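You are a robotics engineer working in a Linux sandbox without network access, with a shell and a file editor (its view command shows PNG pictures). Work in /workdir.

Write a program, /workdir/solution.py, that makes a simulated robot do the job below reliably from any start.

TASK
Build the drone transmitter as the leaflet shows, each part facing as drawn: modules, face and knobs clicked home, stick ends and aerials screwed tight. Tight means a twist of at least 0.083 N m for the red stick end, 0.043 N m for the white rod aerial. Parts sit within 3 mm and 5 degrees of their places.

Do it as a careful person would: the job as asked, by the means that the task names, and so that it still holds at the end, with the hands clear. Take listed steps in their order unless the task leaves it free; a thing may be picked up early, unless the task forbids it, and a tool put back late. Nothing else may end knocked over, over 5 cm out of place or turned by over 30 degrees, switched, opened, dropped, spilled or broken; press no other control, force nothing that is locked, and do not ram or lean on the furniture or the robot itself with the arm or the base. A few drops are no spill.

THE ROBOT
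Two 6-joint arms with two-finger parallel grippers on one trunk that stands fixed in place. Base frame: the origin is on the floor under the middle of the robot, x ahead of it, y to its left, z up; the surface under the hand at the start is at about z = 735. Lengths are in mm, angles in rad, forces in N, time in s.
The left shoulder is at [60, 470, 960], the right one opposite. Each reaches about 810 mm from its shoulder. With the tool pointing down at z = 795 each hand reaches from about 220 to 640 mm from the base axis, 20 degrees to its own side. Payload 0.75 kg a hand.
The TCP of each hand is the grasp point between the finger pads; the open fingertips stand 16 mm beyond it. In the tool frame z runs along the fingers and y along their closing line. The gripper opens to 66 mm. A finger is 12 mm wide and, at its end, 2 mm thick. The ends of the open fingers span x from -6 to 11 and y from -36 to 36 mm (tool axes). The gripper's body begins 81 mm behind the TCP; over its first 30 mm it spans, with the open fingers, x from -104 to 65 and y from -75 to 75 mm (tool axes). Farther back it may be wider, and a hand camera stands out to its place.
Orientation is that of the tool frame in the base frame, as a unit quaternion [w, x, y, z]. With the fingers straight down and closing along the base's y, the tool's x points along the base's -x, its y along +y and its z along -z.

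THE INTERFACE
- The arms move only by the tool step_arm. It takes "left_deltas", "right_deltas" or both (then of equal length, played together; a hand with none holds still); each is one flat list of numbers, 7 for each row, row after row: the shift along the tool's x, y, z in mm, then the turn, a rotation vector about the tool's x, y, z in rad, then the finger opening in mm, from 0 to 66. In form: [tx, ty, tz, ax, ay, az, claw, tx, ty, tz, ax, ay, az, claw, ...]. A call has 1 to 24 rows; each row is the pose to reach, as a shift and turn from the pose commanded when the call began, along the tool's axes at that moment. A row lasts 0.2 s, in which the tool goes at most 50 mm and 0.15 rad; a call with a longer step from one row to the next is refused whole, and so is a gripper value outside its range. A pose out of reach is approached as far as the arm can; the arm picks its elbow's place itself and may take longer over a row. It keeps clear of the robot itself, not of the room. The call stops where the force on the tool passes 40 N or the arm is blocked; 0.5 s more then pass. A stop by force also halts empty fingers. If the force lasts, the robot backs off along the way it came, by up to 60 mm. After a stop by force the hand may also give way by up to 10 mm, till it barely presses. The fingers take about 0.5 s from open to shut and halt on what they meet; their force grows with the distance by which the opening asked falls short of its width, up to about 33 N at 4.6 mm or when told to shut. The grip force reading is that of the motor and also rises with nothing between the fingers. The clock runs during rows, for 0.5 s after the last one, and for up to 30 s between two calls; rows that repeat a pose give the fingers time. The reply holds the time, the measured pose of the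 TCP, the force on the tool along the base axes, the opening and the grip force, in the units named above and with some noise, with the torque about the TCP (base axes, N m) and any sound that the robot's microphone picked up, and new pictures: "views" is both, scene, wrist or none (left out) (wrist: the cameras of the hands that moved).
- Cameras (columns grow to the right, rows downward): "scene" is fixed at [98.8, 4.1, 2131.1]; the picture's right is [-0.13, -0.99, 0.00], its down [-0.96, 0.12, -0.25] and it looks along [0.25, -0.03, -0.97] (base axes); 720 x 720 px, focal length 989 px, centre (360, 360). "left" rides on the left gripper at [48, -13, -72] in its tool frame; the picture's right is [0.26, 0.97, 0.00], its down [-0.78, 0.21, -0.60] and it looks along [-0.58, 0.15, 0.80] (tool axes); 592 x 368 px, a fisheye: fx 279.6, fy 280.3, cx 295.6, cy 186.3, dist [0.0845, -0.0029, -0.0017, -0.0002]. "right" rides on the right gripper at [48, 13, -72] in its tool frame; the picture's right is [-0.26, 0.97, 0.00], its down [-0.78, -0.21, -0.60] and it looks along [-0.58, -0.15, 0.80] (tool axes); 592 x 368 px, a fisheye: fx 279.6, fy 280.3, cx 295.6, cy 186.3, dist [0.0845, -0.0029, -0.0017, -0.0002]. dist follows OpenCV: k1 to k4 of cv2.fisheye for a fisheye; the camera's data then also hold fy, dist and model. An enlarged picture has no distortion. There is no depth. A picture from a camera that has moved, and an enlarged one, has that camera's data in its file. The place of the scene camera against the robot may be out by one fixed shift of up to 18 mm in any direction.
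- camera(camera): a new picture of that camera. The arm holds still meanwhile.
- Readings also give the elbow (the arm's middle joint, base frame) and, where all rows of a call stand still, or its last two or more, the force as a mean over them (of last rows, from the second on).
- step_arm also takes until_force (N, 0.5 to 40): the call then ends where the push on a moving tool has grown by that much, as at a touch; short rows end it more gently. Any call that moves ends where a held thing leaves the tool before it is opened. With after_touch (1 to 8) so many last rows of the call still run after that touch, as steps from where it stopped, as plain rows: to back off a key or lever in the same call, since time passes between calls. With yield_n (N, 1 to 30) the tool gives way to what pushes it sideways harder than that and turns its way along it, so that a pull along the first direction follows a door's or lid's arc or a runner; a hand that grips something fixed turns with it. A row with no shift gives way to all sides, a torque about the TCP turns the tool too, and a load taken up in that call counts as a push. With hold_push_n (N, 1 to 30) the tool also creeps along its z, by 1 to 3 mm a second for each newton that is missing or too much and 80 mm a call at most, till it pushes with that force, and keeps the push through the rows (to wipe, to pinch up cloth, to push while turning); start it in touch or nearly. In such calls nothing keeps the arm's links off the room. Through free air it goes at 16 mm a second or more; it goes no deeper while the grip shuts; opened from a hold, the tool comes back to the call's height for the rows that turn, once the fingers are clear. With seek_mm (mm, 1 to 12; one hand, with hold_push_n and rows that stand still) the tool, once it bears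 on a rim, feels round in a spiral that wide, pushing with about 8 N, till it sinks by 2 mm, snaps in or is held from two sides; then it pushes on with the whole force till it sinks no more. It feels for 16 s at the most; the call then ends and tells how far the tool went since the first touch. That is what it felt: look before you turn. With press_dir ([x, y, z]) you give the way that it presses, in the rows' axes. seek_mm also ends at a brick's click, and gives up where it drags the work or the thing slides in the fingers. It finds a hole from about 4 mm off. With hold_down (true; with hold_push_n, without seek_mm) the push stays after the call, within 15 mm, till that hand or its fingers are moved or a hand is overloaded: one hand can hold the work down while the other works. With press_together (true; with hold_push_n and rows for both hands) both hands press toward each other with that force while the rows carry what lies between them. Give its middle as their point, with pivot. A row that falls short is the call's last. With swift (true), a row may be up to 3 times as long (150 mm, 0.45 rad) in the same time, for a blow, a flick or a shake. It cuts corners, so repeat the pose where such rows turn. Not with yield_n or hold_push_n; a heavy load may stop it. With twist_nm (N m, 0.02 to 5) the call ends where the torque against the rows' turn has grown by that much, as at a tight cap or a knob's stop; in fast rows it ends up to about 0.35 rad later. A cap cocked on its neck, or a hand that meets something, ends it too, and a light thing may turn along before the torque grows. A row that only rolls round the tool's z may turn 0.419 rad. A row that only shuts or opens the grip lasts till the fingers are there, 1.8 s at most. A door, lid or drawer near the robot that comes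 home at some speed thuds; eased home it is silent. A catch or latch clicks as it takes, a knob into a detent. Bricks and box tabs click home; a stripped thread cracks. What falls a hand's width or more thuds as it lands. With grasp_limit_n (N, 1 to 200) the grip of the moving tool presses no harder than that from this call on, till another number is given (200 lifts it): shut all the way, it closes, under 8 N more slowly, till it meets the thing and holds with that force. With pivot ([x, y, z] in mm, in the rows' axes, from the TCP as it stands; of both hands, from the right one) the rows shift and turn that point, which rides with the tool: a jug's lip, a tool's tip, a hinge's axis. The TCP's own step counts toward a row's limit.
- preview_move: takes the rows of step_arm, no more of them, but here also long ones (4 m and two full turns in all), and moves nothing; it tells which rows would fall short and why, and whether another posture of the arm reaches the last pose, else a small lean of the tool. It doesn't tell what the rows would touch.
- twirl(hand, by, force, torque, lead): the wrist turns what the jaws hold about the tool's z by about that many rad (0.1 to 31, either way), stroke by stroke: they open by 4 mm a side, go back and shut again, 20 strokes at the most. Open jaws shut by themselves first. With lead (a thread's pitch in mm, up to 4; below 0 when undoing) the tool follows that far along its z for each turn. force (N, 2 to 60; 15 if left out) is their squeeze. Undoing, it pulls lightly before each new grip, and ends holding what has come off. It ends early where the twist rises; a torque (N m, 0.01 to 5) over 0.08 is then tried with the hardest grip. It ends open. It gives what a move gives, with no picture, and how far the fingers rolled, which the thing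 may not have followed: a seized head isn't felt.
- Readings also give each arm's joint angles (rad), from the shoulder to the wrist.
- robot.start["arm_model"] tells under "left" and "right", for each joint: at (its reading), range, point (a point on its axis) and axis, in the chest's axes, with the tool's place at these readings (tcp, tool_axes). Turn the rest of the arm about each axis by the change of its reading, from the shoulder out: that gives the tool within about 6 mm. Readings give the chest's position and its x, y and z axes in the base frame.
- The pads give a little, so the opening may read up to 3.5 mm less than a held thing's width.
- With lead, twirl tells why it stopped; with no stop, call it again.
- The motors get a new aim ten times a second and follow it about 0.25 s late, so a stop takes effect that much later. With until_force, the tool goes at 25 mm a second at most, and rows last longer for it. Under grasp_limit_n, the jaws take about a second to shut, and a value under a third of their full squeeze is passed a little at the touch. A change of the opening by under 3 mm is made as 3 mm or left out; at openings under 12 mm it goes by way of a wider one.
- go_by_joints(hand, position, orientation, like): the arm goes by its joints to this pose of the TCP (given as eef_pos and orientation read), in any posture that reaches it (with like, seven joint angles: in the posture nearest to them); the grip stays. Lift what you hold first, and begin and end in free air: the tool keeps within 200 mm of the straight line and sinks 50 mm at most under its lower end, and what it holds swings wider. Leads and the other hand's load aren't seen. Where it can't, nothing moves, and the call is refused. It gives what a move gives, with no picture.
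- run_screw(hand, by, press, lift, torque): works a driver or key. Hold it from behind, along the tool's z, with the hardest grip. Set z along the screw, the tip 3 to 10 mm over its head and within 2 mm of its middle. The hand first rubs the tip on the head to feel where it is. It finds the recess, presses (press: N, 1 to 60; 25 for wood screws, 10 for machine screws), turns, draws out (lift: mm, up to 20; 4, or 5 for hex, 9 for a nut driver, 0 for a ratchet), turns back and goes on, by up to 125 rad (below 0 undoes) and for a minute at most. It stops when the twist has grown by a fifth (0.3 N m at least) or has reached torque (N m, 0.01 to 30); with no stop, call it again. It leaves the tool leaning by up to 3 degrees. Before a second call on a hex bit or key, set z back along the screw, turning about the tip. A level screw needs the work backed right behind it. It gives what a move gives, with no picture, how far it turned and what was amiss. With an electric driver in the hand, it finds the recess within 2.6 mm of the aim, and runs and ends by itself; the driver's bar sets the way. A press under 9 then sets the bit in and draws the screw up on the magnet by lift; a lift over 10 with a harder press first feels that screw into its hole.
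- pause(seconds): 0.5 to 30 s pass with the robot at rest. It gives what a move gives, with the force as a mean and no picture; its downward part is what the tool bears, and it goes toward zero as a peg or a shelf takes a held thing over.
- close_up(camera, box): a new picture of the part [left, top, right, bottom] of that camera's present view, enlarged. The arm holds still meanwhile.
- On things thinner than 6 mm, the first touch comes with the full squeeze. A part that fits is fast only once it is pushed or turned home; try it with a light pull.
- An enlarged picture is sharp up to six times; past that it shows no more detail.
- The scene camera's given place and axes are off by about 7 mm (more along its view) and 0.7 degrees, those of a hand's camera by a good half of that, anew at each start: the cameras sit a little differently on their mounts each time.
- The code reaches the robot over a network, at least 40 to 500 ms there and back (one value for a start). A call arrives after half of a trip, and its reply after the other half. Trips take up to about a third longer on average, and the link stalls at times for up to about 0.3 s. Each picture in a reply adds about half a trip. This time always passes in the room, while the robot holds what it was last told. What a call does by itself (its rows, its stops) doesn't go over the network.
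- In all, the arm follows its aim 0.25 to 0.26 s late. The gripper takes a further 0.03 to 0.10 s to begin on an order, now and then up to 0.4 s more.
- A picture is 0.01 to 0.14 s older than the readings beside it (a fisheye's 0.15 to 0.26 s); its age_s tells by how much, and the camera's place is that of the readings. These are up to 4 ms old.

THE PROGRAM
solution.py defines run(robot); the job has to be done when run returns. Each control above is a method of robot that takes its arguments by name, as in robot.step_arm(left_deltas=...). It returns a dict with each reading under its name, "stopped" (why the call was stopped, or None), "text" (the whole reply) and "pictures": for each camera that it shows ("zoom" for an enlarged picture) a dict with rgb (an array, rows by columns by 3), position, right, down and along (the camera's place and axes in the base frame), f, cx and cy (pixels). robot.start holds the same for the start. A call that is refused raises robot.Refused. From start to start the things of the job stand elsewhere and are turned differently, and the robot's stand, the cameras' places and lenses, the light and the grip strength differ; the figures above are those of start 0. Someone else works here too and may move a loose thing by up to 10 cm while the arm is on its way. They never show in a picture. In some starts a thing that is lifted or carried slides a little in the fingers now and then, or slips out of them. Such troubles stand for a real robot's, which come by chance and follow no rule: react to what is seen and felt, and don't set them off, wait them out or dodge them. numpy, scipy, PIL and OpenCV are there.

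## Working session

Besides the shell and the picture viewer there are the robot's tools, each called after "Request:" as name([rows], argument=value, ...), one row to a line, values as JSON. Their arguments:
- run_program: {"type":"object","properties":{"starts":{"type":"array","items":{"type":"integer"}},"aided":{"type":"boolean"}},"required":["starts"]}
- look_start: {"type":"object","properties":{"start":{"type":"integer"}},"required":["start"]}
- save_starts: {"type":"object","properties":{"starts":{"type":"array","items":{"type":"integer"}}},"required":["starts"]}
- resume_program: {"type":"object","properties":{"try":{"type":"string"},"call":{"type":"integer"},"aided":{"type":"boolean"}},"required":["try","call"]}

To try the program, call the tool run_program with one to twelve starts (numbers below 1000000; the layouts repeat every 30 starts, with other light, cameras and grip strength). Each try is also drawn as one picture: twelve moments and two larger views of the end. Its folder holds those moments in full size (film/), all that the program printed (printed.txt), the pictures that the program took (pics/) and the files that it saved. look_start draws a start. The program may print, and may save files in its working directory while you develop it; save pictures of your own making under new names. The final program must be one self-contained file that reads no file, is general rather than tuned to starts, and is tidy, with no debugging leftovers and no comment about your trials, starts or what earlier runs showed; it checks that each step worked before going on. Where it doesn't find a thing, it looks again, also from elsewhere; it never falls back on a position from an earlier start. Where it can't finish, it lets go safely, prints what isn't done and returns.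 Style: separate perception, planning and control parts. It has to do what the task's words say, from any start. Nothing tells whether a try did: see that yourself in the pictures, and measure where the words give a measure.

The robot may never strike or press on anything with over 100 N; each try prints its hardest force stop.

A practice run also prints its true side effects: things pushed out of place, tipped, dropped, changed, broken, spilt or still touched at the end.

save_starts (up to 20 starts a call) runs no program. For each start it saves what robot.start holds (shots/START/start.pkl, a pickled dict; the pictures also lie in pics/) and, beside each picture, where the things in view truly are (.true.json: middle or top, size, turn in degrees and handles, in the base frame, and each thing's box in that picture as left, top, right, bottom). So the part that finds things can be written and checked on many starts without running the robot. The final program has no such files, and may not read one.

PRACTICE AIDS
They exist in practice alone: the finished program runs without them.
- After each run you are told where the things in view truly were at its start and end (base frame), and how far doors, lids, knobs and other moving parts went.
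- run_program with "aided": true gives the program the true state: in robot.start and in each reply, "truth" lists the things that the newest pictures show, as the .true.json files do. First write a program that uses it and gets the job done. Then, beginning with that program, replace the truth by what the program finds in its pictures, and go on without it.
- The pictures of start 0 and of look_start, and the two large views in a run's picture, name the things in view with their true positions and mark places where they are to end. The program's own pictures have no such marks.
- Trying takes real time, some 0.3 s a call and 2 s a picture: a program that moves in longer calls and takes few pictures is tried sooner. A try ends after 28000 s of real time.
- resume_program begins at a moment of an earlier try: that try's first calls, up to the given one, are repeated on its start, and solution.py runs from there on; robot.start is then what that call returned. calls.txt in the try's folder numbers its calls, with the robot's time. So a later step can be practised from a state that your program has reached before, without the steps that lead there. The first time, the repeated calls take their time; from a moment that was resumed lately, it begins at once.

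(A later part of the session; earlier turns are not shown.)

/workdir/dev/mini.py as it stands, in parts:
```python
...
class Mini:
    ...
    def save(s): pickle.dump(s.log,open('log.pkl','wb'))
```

```bash
cd /workdir; cat src/75_worker.py
```

```text
# =============================================================================
# Control: looking for things, taking them, leaving them, fitting them
# =============================================================================

EMPTY_GAP = 1.0  # fingers that shut farther hold nothing
SPIN_LIMIT, LAST_STROKE = 2.7, 0.55
TWIST_MARGIN, FIRM_READINGS = 0.045, 3  # a part is tight once so many readings pass its twist by this much (N m)


class Setback(Exception):
    """A step did not go as planned; the job looks again and plans anew."""


class Worker(Arm):
    """An arm that handles the things of a scene."""

    def __init__(self, robot, side, scene):
        super().__init__(robot, side)
        self.scene = scene
        self.parked = False
        self.taken_from, self.held_gap = None, 0.0
        self.unturned = 0.0  # how far the part that was last started on a thread has yet to turn

    def look(self, points=None, margin=12):
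        view = super().look(points, margin)
        view.mat_map = self.scene.mat
        return view

    def go(self, poses, pace=1.0):
        done = self.glide(poses, pace)
        self.check_load()
        if not done:
            raise Setback("the arm was stopped")

    def travel(self, goal):
        self.parked = False
        self.go(route(self, goal, self.scene.besides(self.load)))
        self.fix_aim()

    def straight(self, goal, pace=0.35):
        step = difference(goal, self.tool)
        count = 1 + int(norm(step[:3]) / 12)
        self.go([nudged(self.tool, step * k / count) for k in range(1, count + 1)], pace)

    def park(self):
        if not self.parked:
            self.travel(pose(self.chain.shoulder + (300, 0, 60), TOOL_DOWN))
        self.parked = True

    @property
    def slipped(self):
        return self.load is not None and self.gap < max(self.held_gap - 2.5, EMPTY_GAP)

    def check_load(self):
        """Gives up a load that has slipped, unless the shutting fingers have caught it again by its top."""
        if not self.slipped:
            return
        thing, T = self.load, self.tool @ self.grasp
        if self.gap < EMPTY_GAP:
            self.load, self.opening = None, FULL_GAP
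            self.scene.forget(thing)
        else:
            fall = apply(T, thing.kind.hull)[:, 2].max() - apply(self.tool, PINCH)[2] - 4
            self.grasp, self.held_gap = inverse(self.tool) @ shifted(T, -EZ * max(fall, 0)), self.gap
            self.measure_load(self.look(apply(self.tool @ self.grasp, thing.kind.hull), 30), 4.0)
        raise Setback(f"the {thing.kind.name} slipped")

    def scan(self, any_rest=False, least_support=FAIR_SUPPORT):
        """Brings the scene up to date with what can be seen from here."""
        scene, view = self.scene, self.look()
        if not view.located:
            return
        scene.note_mat(view)
        for thing in scene.things:
            if thing is not self.load and has_gone(view, thing):
                log('gone', thing.kind.name)  # DEV
                scene.forget(thing)
        tried = []
        while True:
            blobs = [blob for blob in find_blobs(view, scene.things) if scene.expected(blob.middle, any_rest)
                     and all(norm(blob.middle - point) > 3 for point in tried)]
            blob = max(blobs, key=lambda blob: (blob.whole, blob.area), default=None)
            if blob is None or not blob.whole:
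                scene.glimpses += blobs
                return
            tried.append(blob.middle)
            zoom = self.look(blob.corners, 8)
            if zoom.inside(zoom.project(blob.corners), -25).all():
                kinds, others = scene.expected(blob.middle, any_rest), scene.around(blob.middle, 90)
                thing = identify(zoom, blob, kinds, others, any_rest, least_support)
                log('blob', blob.middle, int(blob.area), thing and (thing.kind.name, thing.middle, yaw_of(thing.T) / DEG), level=1)  # DEV
                if thing:
                    scene.add(thing)
                else:
                    scene.glimpses.append(blob)

    def rummage(self, kind, point):
        """Looks for a part on and against the things around a point; a view from aside has to bear a find out."""
        view, others = self.look(), self.scene.around(point, 200)
        finds = [find_astray(self.look(spot + SQUARE * (kind.size + 12), 4), kind, spot, others)
                 for spot in suspects(view, kind, point, others)]
        log('rummage', kind.name, [int(100 * merit) for merit, _ in finds])  # DEV
        keep('suspects', view, kind, Estimate(pose(point), None), Estimate(None, None), others)  # DEV
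        finds = [(support, thing) for support, thing in finds if thing and not self.scene.accounts_for(thing)]
        for _, thing in sorted(finds, key=lambda find: -find[0])[:2]:
            aside = viewpoint(self, thing.middle + 100 * unit(self.tool[:3, 1] * (1, 1, 0)), 170 + kind.size)
            if aside is not None and kind in self.scene.lacking():
                self.travel(aside)
                self.look()
                keep('rummage', view, kind, Estimate(pose(point), None), Estimate(thing.T, None), others)  # DEV
                _, thing = fit_astray(self.look(apply(thing.T, kind.hull), 20), kind, [thing.T], view.T[:3, 3], others)
                log('rummage', thing and (thing.middle, thing.T[2, :3]))  # DEV
                if thing and not self.scene.accounts_for(thing):
                    keep('rummage', view, kind, Estimate(pose(point), None), Estimate(thing.T, None), others)  # DEV
                    self.scene.add(thing)

    def locate(self, thing, shift):
        self.measure(thing, self.look(apply(thing.T, thing.kind.hull), 8 + 4 * shift), shift)

    def measure(self, thing, view, shift):
        """Measures where a thing stands, if that is within some mm of where it should."""
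        scene, others = self.scene, self.scene.around(thing.middle, 60, thing)
        if thing.kind is scene.assembly:
            T = refind_base(view, thing, others, shift)
        else:
            T = refind(view, thing, others, shift, scene.astray(thing))
        thing.kind is scene.assembly or log('  locate', thing.kind.name, T is not None and difference(T, thing.T), level=1)  # DEV
        if T is None:
            scene.forget(thing)
            raise Setback(f"the {thing.kind.name} is not where it was")
        thing.T = T

    def take(self, thing, hold):
        """Grips a thing where it lies; a hold that goes wrong is shunned from then on."""
        log('take', self.side, thing.kind.name, thing.middle, 'lean %.0f' % (lean_of(thing.T @ hold.tools) / DEG), 'cost %.1f' % hold.costs)  # DEV
        self.failures.append(thing.T @ hold.tools)
        self.reach_for(thing, hold)
        self.grip(0, grasp_limit_n=200)
        log('  gap %.1f of %.1f' % (self.gap, hold.widths), self.miss(thing.T @ hold.tools, PINCH), level=1)  # DEV
        if not -4.5 < self.gap - hold.widths < 2.5:
            self.grip(hold.openings)
            self.withdraw()
            raise Setback(f"the {thing.kind.name} was not gripped well")
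        self.failures.pop()
        self.load, self.taken_from, self.held_gap = thing, thing.T, self.gap
        self.grasp = squared(inverse(self.tool) @ thing.T, hold.tools)

    def reach_for(self, thing, hold):
        """Brings the open fingers around a thing, measuring its place twice on the way."""
        planned = thing.T

        def tool(height=0.0):
            return backed(thing.T @ hold.tools, height)

        self.opening = hold.openings
        self.travel(tool(CARRY_HEIGHT))
        self.look()
        self.locate(thing, 3.0)
        if norm(rotvec(thing.T @ inverse(planned))) > 0.25 or norm(thing.T[:3, 3] - planned[:3, 3]) > 15:
            raise Setback(f"the {thing.kind.name} lies otherwise")
        self.straight(tool(clearance(thing, tool(), hold.openings)))
        self.look()
        self.locate(thing, 1.5)
        if norm(rotvec(thing.T @ inverse(planned))) > 0.4:
            raise Setback(f"the {thing.kind.name} lies otherwise")
        self.settle(tool(clearance(thing, tool(), hold.openings)), across=1.0, upright=3, turn=2 * DEG, yaw=2 * DEG)
        self.straight(tool(1.0))
        self.settle(tool(), across=0.7, upright=1.0, turn=1.2 * DEG, yaw=1.5 * DEG)
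        log('  at grip', self.miss(tool(), PINCH), level=1)  # DEV
        if norm(self.miss(tool(), PINCH)[:3]) > 4:
            self.withdraw()
            raise Setback(f"the fingers do not get around the {thing.kind.name}")
        if hold.widths in thing.kind.shallow:
            self.press(tool(), PINCH, 1.5)

    def lift(self):
        self.straight(shifted(self.tool, EZ * 12))
        self.straight(shifted(self.tool, EZ * 25), 0.6)
        self.measure_load(self.look(apply(self.tool @ self.grasp, self.load.kind.hull), 20), 2.0)

    def measure_load(self, view, slack):
        """Measures how the load sits in the fingers."""
        kind = self.load.kind
        prior = in_fingers(self.tool, self.grasp, kind, slack)
        others = self.scene.around(self.load.middle, 60, self.load)
        found = wary_fit(view, kind.mesh, prior, others)
        grasp = inverse(self.tool) @ found.T
        log('  load support %.2f' % found.support, difference(grasp, self.grasp), level=1)  # DEV
        keep('load', view, kind, prior, found, others)  # DEV
        if found.support > 0.25:
            self.grasp, self.load.T = grasp, found.T

    def let_go(self):
        self.relax()
        self.load.T, self.load = self.tool @ self.grasp, None
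        self.grip(self.held_gap + RELEASE_ROOM + 2)

    def withdraw(self):
        self.straight(backed(self.tool, 20))
        self.straight(backed(self.tool, CARRY_HEIGHT - 20), 0.8)

    def leave(self, goal):
        """Puts the load down at a pose on the table; if that goes wrong, the pose is shunned from then on."""
        thing = self.load
        log('leave', thing.kind.name, goal[:3, 3], goal[2, 2])  # DEV
        self.failures.append(goal @ inverse(self.grasp))
        self.travel(shifted(goal, EZ * CARRY_HEIGHT) @ inverse(self.grasp))
        self.scan()
        if on_map(self.scene.room(self.scene.besides(thing)), apply(goal, thing.kind.hull)).min() == 0:
            raise Setback(f"there is no room for the {thing.kind.name}")
        self.straight(shifted(goal, EZ * 10) @ inverse(self.grasp), 0.6)
        self.look()
        self.measure_load(self.look(apply(self.load.T, thing.kind.hull), 20), 2.0)
        tool = goal @ inverse(self.grasp)
        self.settle(shifted(tool, EZ * 6), self.foot, across=2.0, turn=1.5 * DEG, yaw=4 * DEG)
        if self.press(tool, self.foot, 4) > 7.5:
            raise Setback(f"the {thing.kind.name} does not come down on the table")
        self.failures.pop()
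        self.let_go()
        self.withdraw()
        thing.T = laid_flat(thing.T, goal)
        self.look()
        self.locate(thing, 2.0)

    def put_down(self):
        """Gets rid of the load, if there is one."""
        if self.load and self.load.kind is self.scene.assembly:
            self.let_go()
            self.withdraw()
        elif self.load:
            self.leave(plan_put_down(self, self.scene))

    def drag(self, site):
        """Slides the gripped base over the table to a site."""
        scene, start = self.scene, self.scene.base.T
        log('drag', start[:3, 3], site[:3, 3])  # DEV
        count = 2 + int(norm(site[:3, 3] - start[:3, 3]) / 20)
        self.go([shifted(slide(start, site, k / count), EZ * 3) @ inverse(self.grasp) for k in range(count + 1)], 0.4)
        self.press(site @ inverse(self.grasp), PINCH, 3, np.inf)
        self.let_go()
        self.withdraw()
        scene.base.T = laid_flat(scene.base.T, site)
        self.look()
        self.locate(scene.base, 6.0)

    def align(self, seat, height):
        """Brings the load so high above a seat, watching both."""
        scene, kind = self.scene, self.load.kind
        yaw = max(0.6 / kind.radius, 0.4 * DEG) if kind.period else 4 * DEG

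        def tool():
            return shifted(scene.base.T @ seat, EZ * height) @ inverse(self.grasp)

        for _ in range(6):
            self.settle(tool(), self.foot, yaw=min(yaw, 1.5 * DEG))
            view = self.look(np.r_[apply(self.tool @ self.grasp, kind.hull), apply(scene.base.T @ seat, kind.hull)], 45)
            self.measure_load(view, 1.0)
            self.measure(scene.base, view, 1.2)
            miss = self.miss(tool(), self.foot)
            log('  align', miss, level=1)  # DEV
            if norm(miss[:2]) < 0.8 and abs(miss[2]) < 2 and norm(miss[3:5]) < 1.8 * DEG and abs(miss[5]) < 1.3 * yaw:
                break

    def insert(self, seat):
        """Sets the load into a seat of the base, presses it home or starts it on its thread, and lets go."""
        base, kind = self.scene.base, self.load.kind
        log('insert', kind.name, seat[:3, 3])  # DEV

        def tool(height):
            return shifted(base.T @ seat, EZ * height) @ inverse(self.grasp)

        def enters():
            height = self.press(tool(0), self.foot, 6, gate - 2.5, lambda: self.slipped)
            return self.slipped or height < max(3.6, 2.2 + kind.thread * THREAD_LEAD)

        self.travel(tool(kind.gates[-1] + 45))
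        self.look()
        self.locate(base, 3.0)
        self.clicked = False
        for gate in kind.gates:
            self.straight(tool(gate + 5), 0.5)
            self.look()
            self.align(seat, gate + 3)
        for _ in range(3):
            if enters():
                break
            log('  WIGGLE')  # DEV
            self.wiggle()
            if enters():
                break
            log('  AGAIN')  # DEV
            self.straight(tool(gate + 5))
            self.look()
            self.align(seat, gate + 3)
        else:
            self.failures.append(self.taken_from @ inverse(self.grasp))
            raise Setback(f"the {kind.name} does not go in")
        if kind.clicks and not (self.clicked or self.slipped):
            self.press(tool(0), self.foot, 22, np.inf, lambda: self.clicked)
        self.unturned = kind.thread
        if kind.thread and not self.slipped:
            self.stroke(kind)
        self.let_go()
        self.withdraw()

    def secure(self, thing, seat):
        """Makes sure that a part which was set into a seat sits there and, if it is to, has clicked home."""
        kind = thing.kind
        for pushes in itertools.count():
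            if not self.sits(thing, seat):
                self.hover(seat, kind.mesh.high[2] + 60, FULL_GAP)
                if not self.sits(thing, seat):
                    raise Setback(f"the {kind.name} does not sit in its place")
            if self.clicked or not kind.clicks:
                break
            if pushes == 2:
                raise Setback(f"the {kind.name} does not click home")
            self.push_home(kind, seat)
        self.scene.join_to_base(thing, seat)

    def sits(self, thing, seat):
        """Measures where a part is that should be in a seat, or at the top of its thread; True if it is there."""
        base, kind = self.scene.base, thing.kind
        seat = shifted(seat, EZ * self.unturned * THREAD_LEAD)
        thing.T = base.T @ seat
        self.look()
        view = self.look(apply(thing.T, kind.hull), 50)
        self.measure(base, view, 1.5)
        prior = within(base.T @ seat, [1, 1, 2.5], [0.02, 0.02, 0.02 * bool(kind.period)])
        found = wary_fit(view, kind.mesh, prior, [base.mesh])
        thing.T, miss = found.T, difference(found.T, prior.T)
        keep('inspect', view, kind, prior, found, [base.mesh])  # DEV
        log('inspect', kind.name, 'support 0 %.2f' % found.support, miss, 'clicked', self.clicked)  # DEV
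        astray = norm(miss[:2]) > 2.5 or miss[2] > 5 or norm(miss[3:]) > 4.5 * DEG
        return self.clicked or (found.support > 0.25 and (kind.thread > 0 or not astray))

    def hover(self, spot, height, opening):
        """Brings the upright hand over a spot in the base's frame; returns the tool's pose with its tips there."""
        base = self.scene.base
        upright = np.array([flat_pose(0, 0, FINGERTIP, k * 15 * DEG) @ pose(rotation=TOOL_DOWN) for k in range(24)])
        tools = base.T @ spot @ upright
        costs = strain(self, tools) + crowding(hand_at(tools, np.full(24, opening)), self.scene.besides(base))
        tool = spot @ upright[costs.argmin()]
        self.opening = opening
        self.travel(backed(base.T @ tool, height))
        self.look()
        self.locate(base, 3.0)
        return tool

    def push_home(self, kind, seat):
        """Presses a part with the fingertips until it clicks."""
        base, tips = self.scene.base, np.array([3.2, 0, FINGERTIP])
        log('push home', kind.name)  # DEV
        tool = self.hover(seat @ pose((*kind.grips[0][0][:2], kind.mesh.high[2])), 45, 8) @ pose(-tips * EX)
        self.straight(backed(base.T @ tool, 8))
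        self.look()
        self.locate(base, 1.5)
        self.settle(backed(base.T @ tool, 6), across=1.0, turn=1.5 * DEG, yaw=10 * DEG)
        self.press(base.T @ tool, tips, 28, 4, lambda: self.clicked)
        self.relax()
        self.withdraw()

    def stroke(self, kind):
        """Turns the gripped part down its thread: as far as the wrist goes, but only in small steps near the end.

        Returns how many of these steps met more than the twist that the part needs.
        """
        spin, firm = self.q[5], 0
        if self.unturned > LAST_STROKE:
            self.roll(min(spin + self.unturned - 0.15, SPIN_LIMIT), 5)
        else:
            for angle in np.linspace(0, LAST_STROKE, 7)[1:]:
                self.roll(spin + angle, 5)
                firm += self.twist > kind.twist + TWIST_MARGIN
                log('  twist %.2f' % self.twist, level=1)  # DEV
                if firm == FIRM_READINGS:
                    break
        self.unturned -= self.q[5] - spin
        return firm

    def tighten(self, kind, seat):
        """Screws a part down its thread, with a new grip for each stroke; True once it withstands its twist."""
        base, ((_, _, height), _, width, _) = self.scene.base, kind.grips[0]
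        spot = seat @ pose(EZ * (height + PINCH[2] - FINGERTIP))

        def tool():
            upright = base.T @ spot @ pose(EZ * (FINGERTIP + max(self.unturned, 0) * THREAD_LEAD), TOOL_DOWN)
            spun = upright @ flat_pose(0, 0, 0, self.q[5] - self.calibration.joints(upright)[5])
            return spun @ pose(-PINCH * EX * (self.unturned <= LAST_STROKE))  # the last strokes need the pads' middle

        self.hover(spot, kind.mesh.high[2] - height + 30, width + 14)
        self.straight(backed(tool(), 3))
        firm = 0
        for _ in range(20):
            self.roll(-SPIN_LIMIT if self.unturned > LAST_STROKE else min(self.q[5], SPIN_LIMIT - 1))
            self.look()
            self.locate(base, 2.0)
            self.settle(tool(), PINCH * EZ, across=0.7, upright=1.2, turn=1.2 * DEG, yaw=np.inf)
            self.grip(0, grasp_limit_n=kind.squeeze)
            gripped = self.gap > width - 3
            if gripped:
                firm += self.stroke(kind)
            log('  stroke left %.2f firm %d' % (self.unturned, firm), 'gap', self.gap, self.miss(tool(), PINCH * EZ)[:3])  # DEV
            self.relax()
            self.grip(width + 9)
            if firm >= FIRM_READINGS or not gripped:
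                break
        self.withdraw()
        return firm >= FIRM_READINGS
```

```bash
cd /workdir; cat dev/show.py | head -30; cat dev/lib.py | head -70; python3 - <<'E'
from PIL import Image
import glob
fs=[f'runs/046_start186/pics/{n}_zoom.png' for n in (603,604,606,607,617,620,621,623)]
W=400
m=Image.new('RGB',(4*W,2*W))
for i,f in enumerate(fs):
    im=Image.open(f).convert('RGB'); im.thumbnail((W,W)); m.paste(im,((i%4)*W,(i//4)*W))
m.save('/tmp/m.png')
E
```

```text
exec(open('/workdir/dev/lib.py').read())
show(sys.argv[1],list(map(int,sys.argv[4:])),int(sys.argv[2]),int(sys.argv[3]))
import os,glob,pickle,json,time,sys
os.environ['OPENBLAS_NUM_THREADS']='1'
for _f in sorted(glob.glob('/workdir/src/*.py')): exec(compile(open(_f).read(),_f,'exec'))
def log(*a,**k): pass
def keep(*a): pass
def checkpoint(*a): pass
np.set_printoptions(precision=2,suppress=True,linewidth=200)
sys.path.insert(0,'/workdir/dev'); from mont import mont
def load(p): return pickle.load(open(p,'rb'))
def start_of(s): return load(f'/workdir/shots/{s}/start.pkl')
def V(e):
    v=View(dict(rgb=e['rgb'],f=e['f'],cx=e['c'][0]+.5,cy=e['c'][1]+.5,position=e['T'][:3,3],right=e['T'][:3,0],down=e['T'][:3,1],along=e['T'][:3,2])); v.hand=fingers_mesh(e['gap']).moved(inverse(e['mount'])); return v
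TN={'base':BASE,'face':FACE,'battery':BATTERY,'board':BOARD,'display':DISPLAY,'radio':RADIO,'motor':MOTOR,'toggle':TOGGLE,'stick unit':STICK,'knob':KNOB,'stick end':CAP,'aerial':AERIAL}
def truth_things(s):
    out=[]
    for t in json.load(open(glob.glob(f'/workdir/shots/{s%30}/pics/*scene.true.json')[0]))['things']:
        k=[v for n,v in TN.items() if n in t['name']][0]; c=t['centre']; T=flat_pose(c[0],c[1],735,t['yaw']*DEG)
        if k is BASE: T=T@pose((0,-10.5,0))
        if k is AERIAL: T[2,3]=745
        if k is CAP: T=CAP.resting(np.array(c),rot(EZ*(t['yaw']*DEG+np.pi))@CAP.rests[0][0])
        out.append(Thing(k,T))
    return out
def draw(v,mesh,T,size=400,pad=0.15,others=(),im=None):
    o=Outline(v,mesh,T,others,count=1200)
    px=o.project(T)[0]
    if len(px)==0: return cv2.resize(v.rgb,(size,size))
    lo,hi=px.min(0),px.max(0); c=(lo+hi)/2; r=(hi-lo).max()*(0.5+pad); s=size/2/r
    im=cv2.warpAffine(v.rgb,np.array([[s,0,size/2-s*c[0]],[0,s,size/2-s*c[1]]]),(size,size),flags=cv2.INTER_CUBIC)
    im=(255*(im/255.)**0.8).astype(np.uint8)
    for p in (px-c)*s+size/2: cv2.circle(im,(int(p[0]*16),int(p[1]*16)),10,(255,0,255),-1,cv2.LINE_AA,4)
    return im
class FakeRobot:
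    def __init__(self,s): self.start=start_of(s)
def fake_arms(s): r=FakeRobot(s); return {h:Arm(r,h) for h in ('right','left')}
def full_truth(s):
    T=truth_things(s); a=[t for t in T if t.kind is AERIAL][0]
    H=a.T@pose((22.5,0,-10)); T+=[Thing(HOLDER,H),Thing(AERIAL,H@HOLDER_SEATS[1])]
    return T
def fake_scene(s):
    sc=Scene(); sc.things=full_truth(s); sc.mat=(sc.cells[...,0]>min(t.middle[0] for t in sc.things)-35)&(abs(sc.cells[...,1])<650)&(sc.cells[...,0]<800); return sc
def plan_view(things,extra=(),size=400):
    im=np.full((size,size*3//2,3),255,np.uint8); k=size/700
    def px(p): return np.c_[size*.75-p[:,1]*k,(850-p[:,0])*k].astype(np.int32)
    for t,c in [(t,(90,90,90)) for t in things]+list(extra): cv2.polylines(im,[cv2.convexHull(px(apply(t.T,t.kind.hull)))],True,c,1,cv2.LINE_AA)
    return im
NAMES={k.name:k for k in KINDS+LOADED_HOLDERS}
def keeps(run):
    f=open(f'/workdir/runs/{run}/keep.pkl','rb'); out=[]
    try:
        while True: e=pickle.load(f); e['run']=run; out.append(e)
    except Exception: return out
import functools
@functools.cache
def pic_files(run):
    files=sorted(glob.glob(f'/workdir/runs/{run}/pics/*_zoom.png'),key=lambda p:int(p.split('/')[-1].split('_')[0]))
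    calls=[int(l.split()[0]) for l in open(f'/workdir/runs/{run}/calls.txt') if 'close_up' in l]
    return dict(zip(calls[::-1],files[::-1]))
def pic(run,call):
    p=pic_files(run)[call]; return cv2.imread(p)[...,::-1].copy(),json.load(open(p[:-3]+'json'))
def show(run,calls,cols=3,size=500):
    P=pic_files(run); calls=[max(c for c in P if c<=k) for k in calls]; mont([pic(run,c)[0] for c in calls],cols,size,labels=calls)
def KV(e,off=0):
    rgb,j=pic(e['run'],e['call']-off); T=e['T']
    v=View(dict(rgb=rgb,f=j.get('f',j.get('focal')),cx=j['cx'],cy=j['cy'],position=T[:3,3],right=T[:3,0],down=T[:3,1],along=T[:3,2]),e['mat'])
    v.hand=Mesh(e['hand'].astype(float),None,None,None,None); return v
def KK(name,e): return NAMES[name] if name!='base' else replace(BASE,mesh=join(BASE.mesh,*[NAMES[n].mesh.moved(T) for n,T in e['seats']]))
def KM(e): return KK(e['what'],e).mesh
def KO(e):
    c=e['prior'][0][:3,3]; T=[(n,T) for n,T in e['things'] if norm(T[:2,3]-c[:2])<200]
    same=[x for x in T if x[0]==e['what']]; me=min(same,key=lambda x:norm(x[1][:3,3]-c)) if same else None
```

```bash
cd /workdir; python3 dev/show.py 046_start186 4 380 595 596 598 599 613 614 615 616
```

```text
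(no output)
```

View /tmp/m.png

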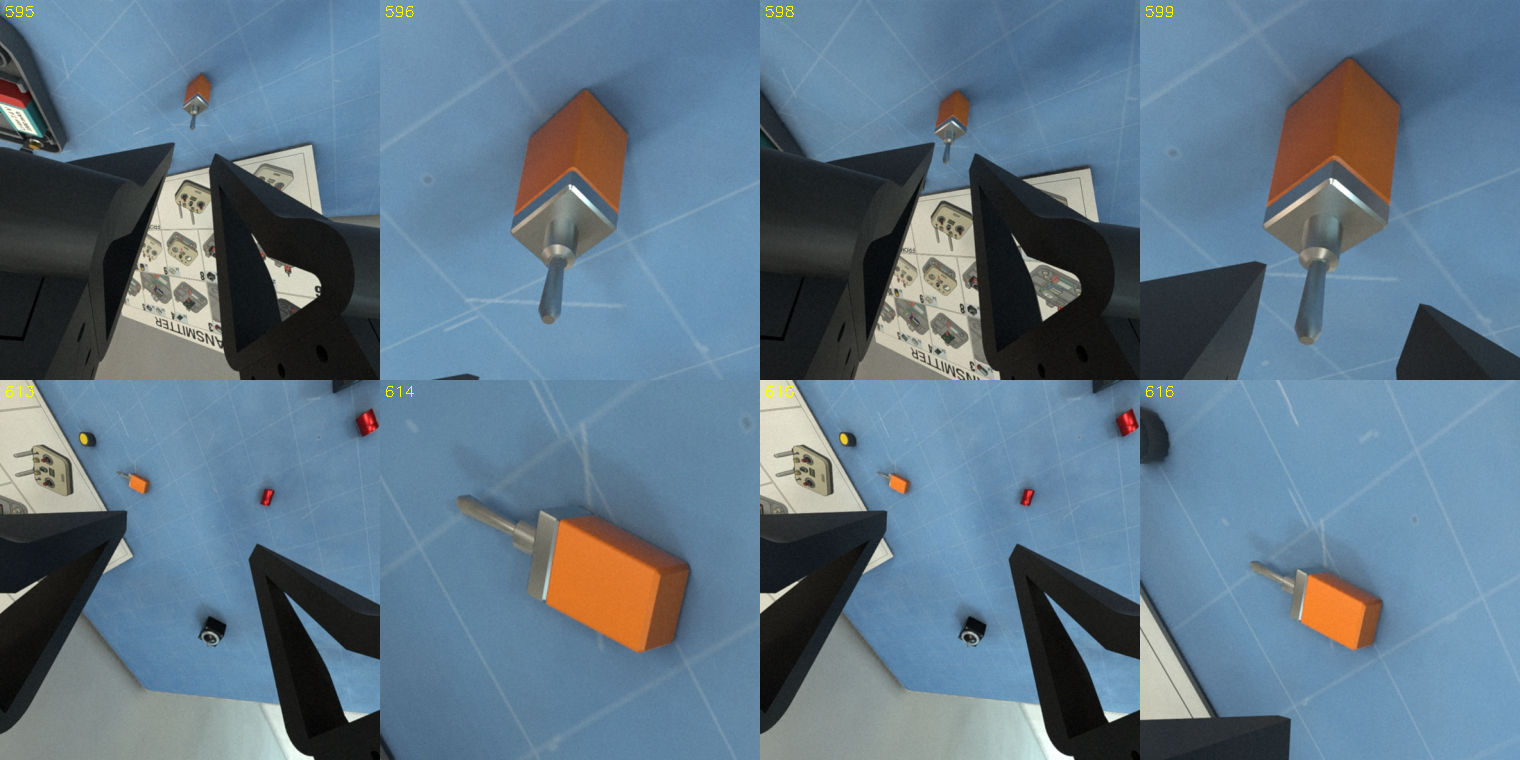

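```bash
cd /workdir; cat src/27_kinds.py; sed -n 1,140p src/60_plan.py
```

```text
@dataclass(eq=False)
class Kind:
    """A kind of part: its shape, the ways to hold it, and how it goes into the transmitter."""
    name: str
    mesh: Mesh
    period: float  # the turn about z after which it looks the same; 0 if it is round
    grips: list = ()  # (spot between the fingers, closing direction or None for any level one, width, cost)
    seats: list = ()  # its poses in the base's frame
    gates: tuple = (7.9,)  # how far above its seat it meets the things that guide it
    clicks: bool = False
    twist: float = 0.0  # the least twist (N m) with which it is screwed tight
    thread: float = 0.0  # how far it turns on its way down
    squeeze: float = 200.0  # the grip (N) with which it is tightened; the fingers slip before it comes to harm
    shallow: tuple = ()  # the widths of the grips with so little hold that the fingertips first have to touch down
    lies: bool = False  # it is found on its side
    favour: float = 1.0  # its weight against kinds that look much like it

    @cached_property
    def middle(self):
        return (self.mesh.low + self.mesh.high) / 2

    @cached_property
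    def radius(self):
        return norm(self.mesh.quads.reshape(-1, 3)[:, :2]).max()

    @cached_property
    def size(self):
        return norm(self.hull - self.middle).max()

    @cached_property
    def hull(self):
        corners = self.mesh.quads.reshape(-1, 3)
        return corners[ConvexHull(corners).vertices]

    @cached_property
    def skin(self):
        return self.mesh.surface(max(6.0, self.radius / 6))

    @cached_property
    def turns(self):
        """The turns about z that leave it looking the same."""
        return np.array([flat_pose(0, 0, 0, yaw) for yaw in np.arange(0, 2 * np.pi - 1e-6, self.period or 15 * DEG)])

    @cached_property
    def rests(self):
        """The ways it can lie, as rotations with the yaw after which they repeat; the usual one first."""
        sides = [(rot(EY * np.pi / 2) @ rot(EZ * turn), 2 * np.pi)
                 for turn in np.arange(0, max(self.period, 1) - 0.1, np.pi / 2)]
        upright, over = [(np.eye(3), self.period)], [(rot(EX * np.pi), self.period)]
        if self.radius > 45:
            return upright
        return sides + upright + over if self.lies else upright + sides + over

    def resting(self, middle, rotation):
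        """Its pose on the table with its middle over a point."""
        return pose((*(middle - rotation @ self.middle)[:2], TABLE_Z - (self.hull @ rotation[2]).min()), rotation)

    @cached_property
    def holds(self):
        """All poses of the tool in the part's frame that grip it, with the widths and costs of these grips."""
        tools, widths, costs = [], [], []
        for spot, closing, width, cost in self.grips:
            ways = [heading(k * 15 * DEG) for k in range(24)] if closing is None else [closing, -closing]
            for way, lean in itertools.product(ways, np.r_[-180:180:10, -135:180:90] * DEG):
                along = EX if way[2] else -EZ
                R = rot(way * lean) @ np.c_[np.cross(way, along), way, along]
                pinch = PINCH * (0, 1, 1) if self.twist and lean == 0 else PINCH  # it is to be on the wrist's axis
                tools.append(pose(spot - R @ pinch, R))
                widths.append(width)
                costs.append(cost)
        return np.array(tools), np.array(widths), np.array(costs)


THREAD_LEAD = 0.7 / (2 * np.pi)  # mm for each rad
ROUGH = 2.5  # the cost of a grip that is only good for moving a thing about


def box_grips(z, size_x, size_y, cost=0.0):
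    return [((0, 0, z), EY, size_y, cost), ((0, 0, z), EX, size_x, cost + (0.3 if size_x < 50 else 1.5))]


def both_sides(x, y, z):
    return [pose((-x, y, z)), pose((x, y, z))]


BASE = Kind("base", base_mesh(), 2 * np.pi, [((0, 68.5, 14), EY, 3, 0.5), ((0, -68.5, 19), EY, 3, 2.0)]
            + [((side * 83.5, y, 14), EX, 3, 0.5) for side in (-1, 1) for y in (-41, 41)]
            + [((side * 40, 83, 11), EX, 22, 0.0) for side in (-1, 1)])
BATTERY = Kind("battery", battery_mesh(), 2 * np.pi, box_grips(19, 58, 30) + box_grips(9, 58, 30, ROUGH)
               + [((0, y, 12), EZ, 23.5, ROUGH) for y in (-7, 7)], [pose((0, -47, 6))])
BOARD = Kind("board", board_mesh(), 2 * np.pi,
             [((0, 0, 9), EX, 45.7, 0.0), ((0, -18, 15.5), EY, 20, 1.5), ((0, 19, 15.5), EY, 18, 1.5)],
             [pose((0, 14, 6))], (14,), shallow=(20, 18))
RADIO = Kind("radio module", radio_mesh(), np.pi, box_grips(13, 29.7, 19.7), [pose((0, 33, 15.9))], (6,), clicks=True)
DISPLAY = Kind("display module", display_mesh(), 2 * np.pi, box_grips(14, 37.8, 25.7), [pose((0, -4, 15.9))], (6,),
               clicks=True)
MOTOR = Kind("motor", motor_mesh(), 0, [((0, 0, 16), None, 16, 0.0)], both_sides(56, -43, 6))
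TOGGLE = Kind("toggle switch", toggle_mesh(), np.pi, box_grips(21, 18, 14) + [((0, 0, 33), None, 6.4, ROUGH)],
              both_sides(56, 51, 6))
STICK = Kind("stick unit", stick_mesh(), np.pi, box_grips(22, 43.5, 39.5) + [((0, 0, 51), None, 4, ROUGH)],
             both_sides(52, 8, 6))
FACE = Kind("face", face_mesh(), 2 * np.pi, [((0, 25, 26), EY, 23.6, 0.0), ((0, 25, 26), EX, 15.6, 1.0)],
            [pose((0, 0, 20))], (23, 6.5), clicks=True)
KNOB = Kind("knob", knob_mesh(), 0, [((0, 0, 9), None, 17.4, 0.0)], both_sides(27, 52, 39), (8,), clicks=True)
CAP = Kind("stick end", cap_mesh(), 0, [((0, 0, 8), None, 12.3, 0.0), ((0, 0, 9), EZ, 18, ROUGH)],
           both_sides(52, 8, 50.6), (9.1,), twist=0.083, thread=8 * np.pi, lies=True)
AERIAL = Kind("aerial", aerial_mesh(), 0, [((0, 0, 48), None, 13.9, 0.0)], both_sides(40, 81, 20), (7.8,),
              twist=0.043, thread=12 * np.pi, squeeze=24.0)
HOLDER = Kind("aerial holder", holder_mesh(), np.pi)
HOLDER_SEATS = both_sides(22.5, 0, 10)
LOADED_HOLDERS = [HOLDER] + [
    Kind(f"holder with {count} aerials", join(HOLDER.mesh, *map(AERIAL.mesh.moved, HOLDER_SEATS[:count])),
         2 * np.pi / count, favour=1.15 ** count) for count in (1, 2)]
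LEAFLET_ORDER = [BATTERY, BOARD, RADIO, DISPLAY, MOTOR, TOGGLE, STICK, FACE, KNOB, CAP, AERIAL]
KINDS = [BASE, HOLDER] + LEAFLET_ORDER  # DEV


@dataclass(eq=False)
class Thing:
    kind: Kind
    T: np.ndarray

    @property
    def mesh(self):
        return self.kind.mesh.moved(self.T)

    @property
    def middle(self):
        return apply(self.T, self.kind.middle)

    @property
    def upright(self):
        return self.T[2, 2] > 0.95

    @property
    def slope(self):
        """The rotation vector that would lay it flat on the side that is most nearly down."""
        up = self.T[2, :3]
        side = np.abs(up) == np.abs(up).max() if self.kind.period or abs(up[2]) > 0.7 else (1, 1, 0)
        return turn_between(self.T[:3, :3] @ unit(up * side), EZ)

    @property
    def askew(self):
        return norm(self.slope) > 0.12

    @property
    def bottom(self):
        return apply(self.T, self.kind.hull)[:, 2].min()

    @property
    def on_table(self):
        return self.bottom < TABLE_Z + 4


# =============================================================================
# Planning: room for the hand, postures, ways
# =============================================================================

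TOOL_DOWN = np.diag([-1.0, 1.0, -1.0])
LONGEST_SPAN = 599.0
JOINT_MARGIN = np.array([0.1, 0.035, 0.1, 0.1, 0.1, 0.15])
MOST_LEAN = 55 * DEG
CARRY_HEIGHT = 66.0
STAND_X, STAND_HEIGHT = 165.0, 125.0  # how far ahead and how high above the table the robot's stand reaches
FINGER_ROOM = ((7, 2.5, 0.2), (4, 2.5, 0.8), (2, 2, 3.0), (0.4, 0.4, np.inf))
BODY_ROOM = ((36, 16, 0.3), (28, 11, 1.5), (21, 6, np.inf))


def hand_points():
    """Points all over the shut hand and its track as it comes in, and the side to which each moves as it opens."""
    body = join(box(30, 75, -170, -81, "finger"), box(14, 25, -150, -62, "finger").at(52),
                box(52, 30, -111, -83, "finger").at(-52), box(61, 30, -230, -111, "finger").at(-61),
                box(40, 45, -230, -170, "finger")).surface(30)
    fine, coarse = FINGERS[1].surface(4), FINGERS[1].surface(12)
    track = [(x, 0, z) for x in (-1, 3, 8) for z in range(-40, 16, 10)]
    finger = np.r_[fine[fine[:, 2] > 4], coarse[coarse[:, 2] <= 4], track]
    return np.r_[finger, finger * (1, -1, 1), body], np.repeat([1, -1, 0], [len(finger), len(finger), len(body)])


HAND_POINTS, HAND_SIDES = hand_points()


def hand_at(tools, openings):
    """The hand's points for poses (n, 4, 4) of the tool and openings of the fingers."""
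    points = HAND_POINTS + np.multiply.outer(np.outer(openings, HAND_SIDES) / 2, EY)
    return points @ tools[:, :3, :3].transpose(0, 2, 1) + tools[:, None, :3, 3]


class Terrain:
    """The height of some things and of the robot's stand around a cloud of points."""

    def __init__(self, things, points, cell=1.0):
        flat = points[..., :2].reshape(-1, 2)
        low, high = flat.min(0) - 40, flat.max(0) + 40
        self.cell = max((high - low).max() / 400, cell)
        self.cells = tuple(np.moveaxis(((points[..., :2] - low) / self.cell).astype(int), -1, 0))
        self.above = points[..., 2] - TABLE_Z
        self.heights = np.zeros(((high - low) / self.cell).astype(int) + 1, np.float32)
        self.heights[:max(int((STAND_X - low[0]) / self.cell), 0)] = STAND_HEIGHT
        meshes = [thing.mesh for thing in things
                  if (np.abs(2 * thing.middle[:2] - low - high) < high - low + 230).all()]
        quads = np.concatenate([mesh.quads[mesh.normals[:, 2] > 0.01] for mesh in meshes] + [np.zeros((0, 4, 3))])
        tops = quads[..., 2].max(1) - TABLE_Z
        corners = np.round(8 * ((quads[..., :2] - low) / self.cell - 0.5))[..., ::-1].astype(np.int32)
        for k in np.argsort(tops):
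            cv2.fillConvexPoly(self.heights, np.ascontiguousarray(corners[k]), float(tops[k]), shift=3)

    def under(self, margin):
        """The greatest height within a margin beside each point."""
        size = 2 * round(margin / self.cell) + 1
        return cv2.dilate(self.heights, cv2.getStructuringElement(cv2.MORPH_ELLIPSE, (size, size)))[self.cells]

    def cost(self, steps):
        """For each row of points, the summed costs of the steps (margin beside, margin above, cost) it breaks."""
        total = 0.0
        for beside, above, cost in steps:
            heights = self.under(beside)
            total = total + np.where(((heights > 0) & (self.above < heights + above)).any(-1), cost, 0)
        return total


def crowding(points, things, gripped=None):
    """A cost for each row of hand's points: inf where it hits something, 0 with ample room."""
    if len(points) == 0:
        return np.zeros(0)
    body = np.resize(HAND_SIDES == 0, points.shape[1])
    return (Terrain([thing for thing in things if thing is not gripped], points[:, ~body]).cost(FINGER_ROOM)
            + Terrain(things, points[:, body], 4.0).cost(BODY_ROOM))


def lean_of(tools):
    return np.arccos(np.clip(-tools[..., 2, 2], -1, 1))


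def alike(poses, T):
    """Which poses (..., 4, 4) differ little from a given one."""
    turned = (poses[..., :3, :3] * T[:3, :3]).sum((-1, -2)) < 1 + 2 * np.cos(25 * DEG)
    return ~turned & (norm(poses[..., :3, 3] - T[:3, 3]) < 25)


def strain(arm, tools):
    """How awkward the arm's posture is at true poses (..., 4, 4) of its tool; inf out of reach."""
    q = arm.calibration.true_joints(tools)
    chain = arm.chain
    span = np.sqrt(chain.upper ** 2 + chain.fore ** 2 + 2 * chain.upper * chain.fore * np.cos(q[..., 2] - chain.crook))
    allowed = ((q > chain.low + JOINT_MARGIN) & (q < chain.high - JOINT_MARGIN)).all(-1)
    allowed &= (span < LONGEST_SPAN) & (span > 200) & (np.abs(q[..., 3]) < 1.5) & (q[..., 4] > 0.25)
    cost = (np.maximum(span - 540, 0) / 35) ** 2 + (np.maximum(280 - span, 0) / 60) ** 2
    cost += (np.maximum(0.75 - q[..., 4], 0) / 0.25) ** 2
    cost += (np.maximum(q[..., 1] - chain.high[1] + 0.15, 0) / 0.08) ** 2
    cost += 2.5 * sum(alike(tools, failed) for failed in arm.failures)
    return np.where(allowed, cost + 0.3 * q[..., 3] ** 2 + (q[..., 5] / 2.8) ** 4, np.inf)


def viewpoint(arm, target, distance, facing=None):
    """A pose of the tool from which its camera sees a point from above, clear of the fingers, or None.

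    facing is the level direction from the camera's side of the hand to the fingers, if it matters.
    """
    outward = np.arctan2(*(target - arm.chain.shoulder)[1::-1])
    yaws = outward + np.arange(-150, 151, 30) * DEG if facing is None else facing + np.arange(-20, 21, 20) * DEG
    sight = unit([-0.26, -0.07 * np.sign(arm.mount[1, 3]), 0.96])
    tools, costs = [], []
    for yaw, lean in itertools.product(yaws, np.arange(-10, 51, 5) * DEG):
        R = rot(heading(outward - np.pi / 2) * lean) @ rot(EZ * yaw) @ TOOL_DOWN
        tools.append(pose(target - R @ (distance * sight + arm.mount[:3, 3]), R))
        costs.append((np.arccos(-(R @ sight)[2]) / (25 * DEG)) ** 2 + 0.3 * norm(rotvec(R @ arm.tool[:3, :3].T)))
    costs = costs + strain(arm, np.array(tools))
    return tools[np.argmin(costs)] if np.isfinite(costs.min()) else None


def backed(tool, height):
    """The tool drawn back along its fingers until it is so much higher."""
    moved = tool.copy()
    moved[..., :3, 3] += tool[..., :3, 2] * height / tool[..., 2:3, 2]
    return moved


def route(arm, goal, things):
    """Poses from the tool to a goal: straight up, across above everything on the way, straight down."""
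    first, last = arm.calibration.true_joints(np.array([arm.tool, goal]))
    count = 2 + int(max(norm(goal[:3, 3] - arm.tool[:3, 3]) / 30, np.abs(last - first).max() / 0.2))
    tools = np.array([arm.calibration.true_tool(q) for q in np.linspace(first, last, count)])
    points = hand_at(tools, np.full(count, max(arm.gap, arm.opening)))
    if arm.load:
        points = np.concatenate([points, [apply(T @ arm.grasp, arm.load.kind.skin) for T in tools]], 1)
    floor = np.maximum(Terrain(things, points, 5.0).under(28) + 16, CARRY_HEIGHT)
    lifts = np.maximum((TABLE_Z + floor - points[..., 2]).max(1), 0)
    lifts = np.max([np.roll(np.pad(lifts, 2), k)[2:-2] for k in range(-2, 3)], 0)
    return [shifted(T, EZ * lift) for T, lift in zip(tools, lifts)] + [goal]
```

```bash
cd /workdir; sed -n 70,120p dev/lib.py; cat src/80_job.py
```

```text
    same=[x for x in T if x[0]==e['what']]; me=min(same,key=lambda x:norm(x[1][:3,3]-c)) if same else None
    return [KK(n,e).mesh.moved(t) for n,t in T if me is None or t is not me[1] or norm(t[:3,3]-c)>15]
def KD(e,size=400,pad=.15): return draw(KV(e),KM(e),e['found'][0],size,pad,KO(e))
def JJ(run):
    f=open(f'/workdir/runs/{run}/joints.pkl','rb'); out=[]
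    try:
        while True: out.append(pickle.load(f))
    except Exception: return out
def scatter(series,xl,yl,title='',size=(360,260),grid=(.2,10)):
    im=np.full((size[1],size[0],3),255,np.uint8); X=lambda x:int((x-xl[0])/(xl[1]-xl[0])*size[0]); Y=lambda y:int((yl[1]-y)/(yl[1]-yl[0])*size[1])
    for x in np.arange(np.ceil(xl[0]/grid[0])*grid[0],xl[1],grid[0]): cv2.line(im,(X(x),0),(X(x),size[1]),(225,)*3); cv2.putText(im,'%g'%round(x,2),(X(x),size[1]-3),0,.33,(0,0,0))
    for y in np.arange(np.ceil(yl[0]/grid[1])*grid[1],yl[1],grid[1]): cv2.line(im,(0,Y(y)),(size[0],Y(y)),(225,)*3 if y else (120,)*3); cv2.putText(im,'%g'%y,(1,Y(y)),0,.33,(0,0,0))
    for xs,ys,c,r in series:
        for x,y in zip(xs,ys): cv2.circle(im,(X(x),Y(y)),r,c,-1)
    cv2.putText(im,title,(40,14),0,.5,(0,0,0)); cv2.rectangle(im,(0,0),size,(0,0,0)); return im
def sheet(ims,cols): cv2.imwrite('/tmp/m.png',np.vstack([np.hstack(ims[k:k+cols]) for k in range(0,len(ims),cols)])[...,::-1])
def job_at(run,call=None):
    calls=sorted(int(p.split('ck_')[1][:-4]) for p in glob.glob(f'/workdir/runs/{run}/ck_*.pkl')); call=max(c for c in calls if call is None or c<=call)
    class U(pickle.Unpickler):
        def persistent_load(self,n): return None if n=='robot' else globals()[n[6:]] if n.startswith('class ') else NAMES[n]
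    return U(open(f'/workdir/runs/{run}/ck_{call}.pkl','rb')).load()


# =============================================================================
# The job
# =============================================================================

STATIONS = [(460, 120), (370, 0), (320, 160), (320, 380), (460, 380), (600, 380), (600, 120)]
STEPS = [(kind, seat) for kind in LEAFLET_ORDER for seat in kind.seats]
MOST_MOVES, MOST_SETBACKS = 30, 8  # for each step
EASY_FIT = 4.5  # a part that costs more to fit from where it lies is first brought nearer


class Stuck(Exception):
    """The job cannot go on."""


class Job:
    """Finds the parts, brings the base within the right arm's easy reach, and fits them in the leaflet's order."""

    def __init__(self, robot):
        self.scene = Scene()
        self.fitter, self.helper = self.workers = [Worker(robot, side, self.scene) for side in ("right", "left")]
        self.ferried = set()
        self.site = None  # where the base was found to stand well
        self.done = 0  # how many of the steps are finished

    def use(self, worker):
        """Gets the other arm out of the way."""
        for other in self.workers:
            if other is not worker:
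                other.park()
        return worker

    def bring_camera(self, worker, point, distance, facing=None):
        """Brings an empty hand's camera over a place on the table; False if the arm cannot get a view of it."""
        goal = viewpoint(worker, np.array([*point[:2], TABLE_Z]), distance, facing)
        if goal is not None:
            worker.opening = FULL_GAP
            self.use(worker).travel(goal)
        return goal is not None

    def rummage_at(self, worker, point, facing=None):
        """Looks for the lacking parts around a place where they need not lie flat on the table."""
        if self.bring_camera(worker, point, 300, facing):
            worker.scan(any_rest=True, least_support=GOOD_SUPPORT)
            for kind in self.scene.lacking():
                if kind in LEAFLET_ORDER and self.scene.all_of(self.scene.assembly):
                    worker.rummage(kind, np.array([*point[:2], TABLE_Z]))

    def nearest_to(self, point):
        return self.fitter if point[1] < 0 else self.helper

    def survey(self):
        """Finds the cameras' true places on the hands, and looks over the whole table."""
        for worker in self.workers:
            worker.park()
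        for worker in self.workers:
            side = np.sign(worker.chain.shoulder[1])
            if worker is self.helper:
                worker.calibration.share_stand(self.fitter.calibration)
            for x, y in STATIONS:
                if self.bring_camera(worker, (x, side * y), 350, 0.0) and worker.find_mount():
                    break
            log('mount', (x, y) == STATIONS[0], difference(worker.mount, worker.stated_mount))  # DEV
            for x, y in STATIONS:
                if self.bring_camera(worker, (x, side * y), 350, 0.0):
                    worker.scan()
        log('lacking', [kind.name for kind in self.scene.lacking()])  # DEV

    def search(self):
        """Looks for the unknown things: where something was glimpsed, then all over, from changing places."""
        scene = self.scene
        for attempt in range(3):
            if attempt and AERIAL in scene.lacking():
                scene.things = scene.besides(*scene.rack())
            looks = [(self.nearest_to(point), point, 400) for point in scene.leads()]
            for worker in sorted(self.workers, key=lambda worker: worker.parked):
                side = np.sign(worker.chain.shoulder[1])
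                here = [] if worker.parked else [worker.tool[:3, 3]]
                stations = [np.array([x + 45 * attempt, side * (y + 60 * attempt - 60)]) for x, y in STATIONS]
                stations.sort(key=lambda point: norm(point - worker.tool[:2, 3]))
                looks += [(worker, point, 330 - 30 * attempt) for point in here + stations]
            for worker, point, distance in looks:
                if not scene.lacking():
                    return
                if self.bring_camera(worker, point, distance):
                    worker.scan(any_rest=True)
            for point in [thing.middle for thing in scene.things if thing.kind.radius > 60] + scene.leads():
                if scene.lacking():
                    self.rummage_at(self.nearest_to(point), point, (0.0, 1.3, -1.3)[attempt])
        if scene.lacking():
            raise Stuck(f"the {scene.lacking()[0].name} cannot be found")

    def carry_out(self, move):
        """Takes a thing to another place on the table."""
        worker = self.use(move.arm)
        worker.take(move.thing, move.hold)
        if move.thing is self.scene.base:
            worker.drag(move.goal)
        else:
            worker.lift()
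            worker.leave(move.goal)
            self.ferried.add(move.thing)

    def place_base(self):
        """One move toward having the base at a good site; True once it is."""
        base = self.scene.base
        if self.site is None or norm(base.middle - self.site) > 25:
            move = plan_site(self.workers, self.fitter, self.scene)
            if move:
                self.carry_out(move)
                return False
            self.site = base.middle
        return True

    def fit_part(self, kind, seat):
        """One move toward having a part in a seat; True once it is."""
        scene, fitter = self.scene, self.fitter
        things = sorted(scene.all_of(kind), key=lambda thing: (
            not scene.astray(thing), not thing.upright, norm(thing.middle - fitter.chain.shoulder)))
        for thing in things:
            move = plan_fitting(fitter, thing, seat, scene)
            if move and (move.cost < EASY_FIT or thing in self.ferried):
                self.use(fitter).take(thing, move.hold)
                fitter.lift()
                fitter.insert(move.goal)
                fitter.secure(thing, move.goal)
                return True
            if scene.astray(thing):
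                break
        move = plan_handover(self.workers, fitter, things[0], seat, scene)
        if move is None:
            scene.forget(things[0])
            raise Setback(f"the {kind.name} cannot be taken")
        self.carry_out(move)
        return False

    def recover(self):
        """After a setback: puts down what a hand still holds, and looks at the place again."""
        for worker in self.workers:
            if not worker.parked:
                spot = apply(worker.tool, PINCH)
                worker.put_down()
                self.rummage_at(worker, spot)

    def persist(self, step, *arguments):
        """Repeats a step until it is done, with everything found and the base at a good site."""
        setbacks, shaken = 0, False
        for _ in range(MOST_MOVES):
            try:
                if shaken:
                    self.recover()
                shaken = False
                self.search()
                checkpoint(self)  # DEV
                if self.place_base() and step(*arguments):
                    return
            except Setback as setback:
                log('SETBACK', setback)  # DEV
                setbacks, shaken = setbacks + 1, True
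                if setbacks == MOST_SETBACKS:
                    raise
        raise Stuck("one step takes too many moves")

    def build(self):
        self.survey()
        for kind, seat in STEPS[self.done:]:
            self.persist(self.fit_part, kind, seat)
            if kind.thread:
                self.persist(self.fitter.tighten, kind, seat)
            self.done += 1

    def stand_clear(self):
        """Puts down what a hand holds and takes both hands away from the work."""
        for worker in sorted(self.workers, key=lambda worker: worker.parked):
            with suppress(Setback, worker.robot.Refused):
                worker.put_down()
            with suppress(Setback, worker.robot.Refused):
                worker.park()


def run(robot):
    job = Job(robot)
    try:
        job.build()
        print("The transmitter is built.")
    except (Stuck, Setback, robot.Refused) as reason:
        print(f"Stopped: {reason}. Not done:", ", ".join(kind.name for kind, _ in STEPS[job.done:]))
    job.stand_clear()
```

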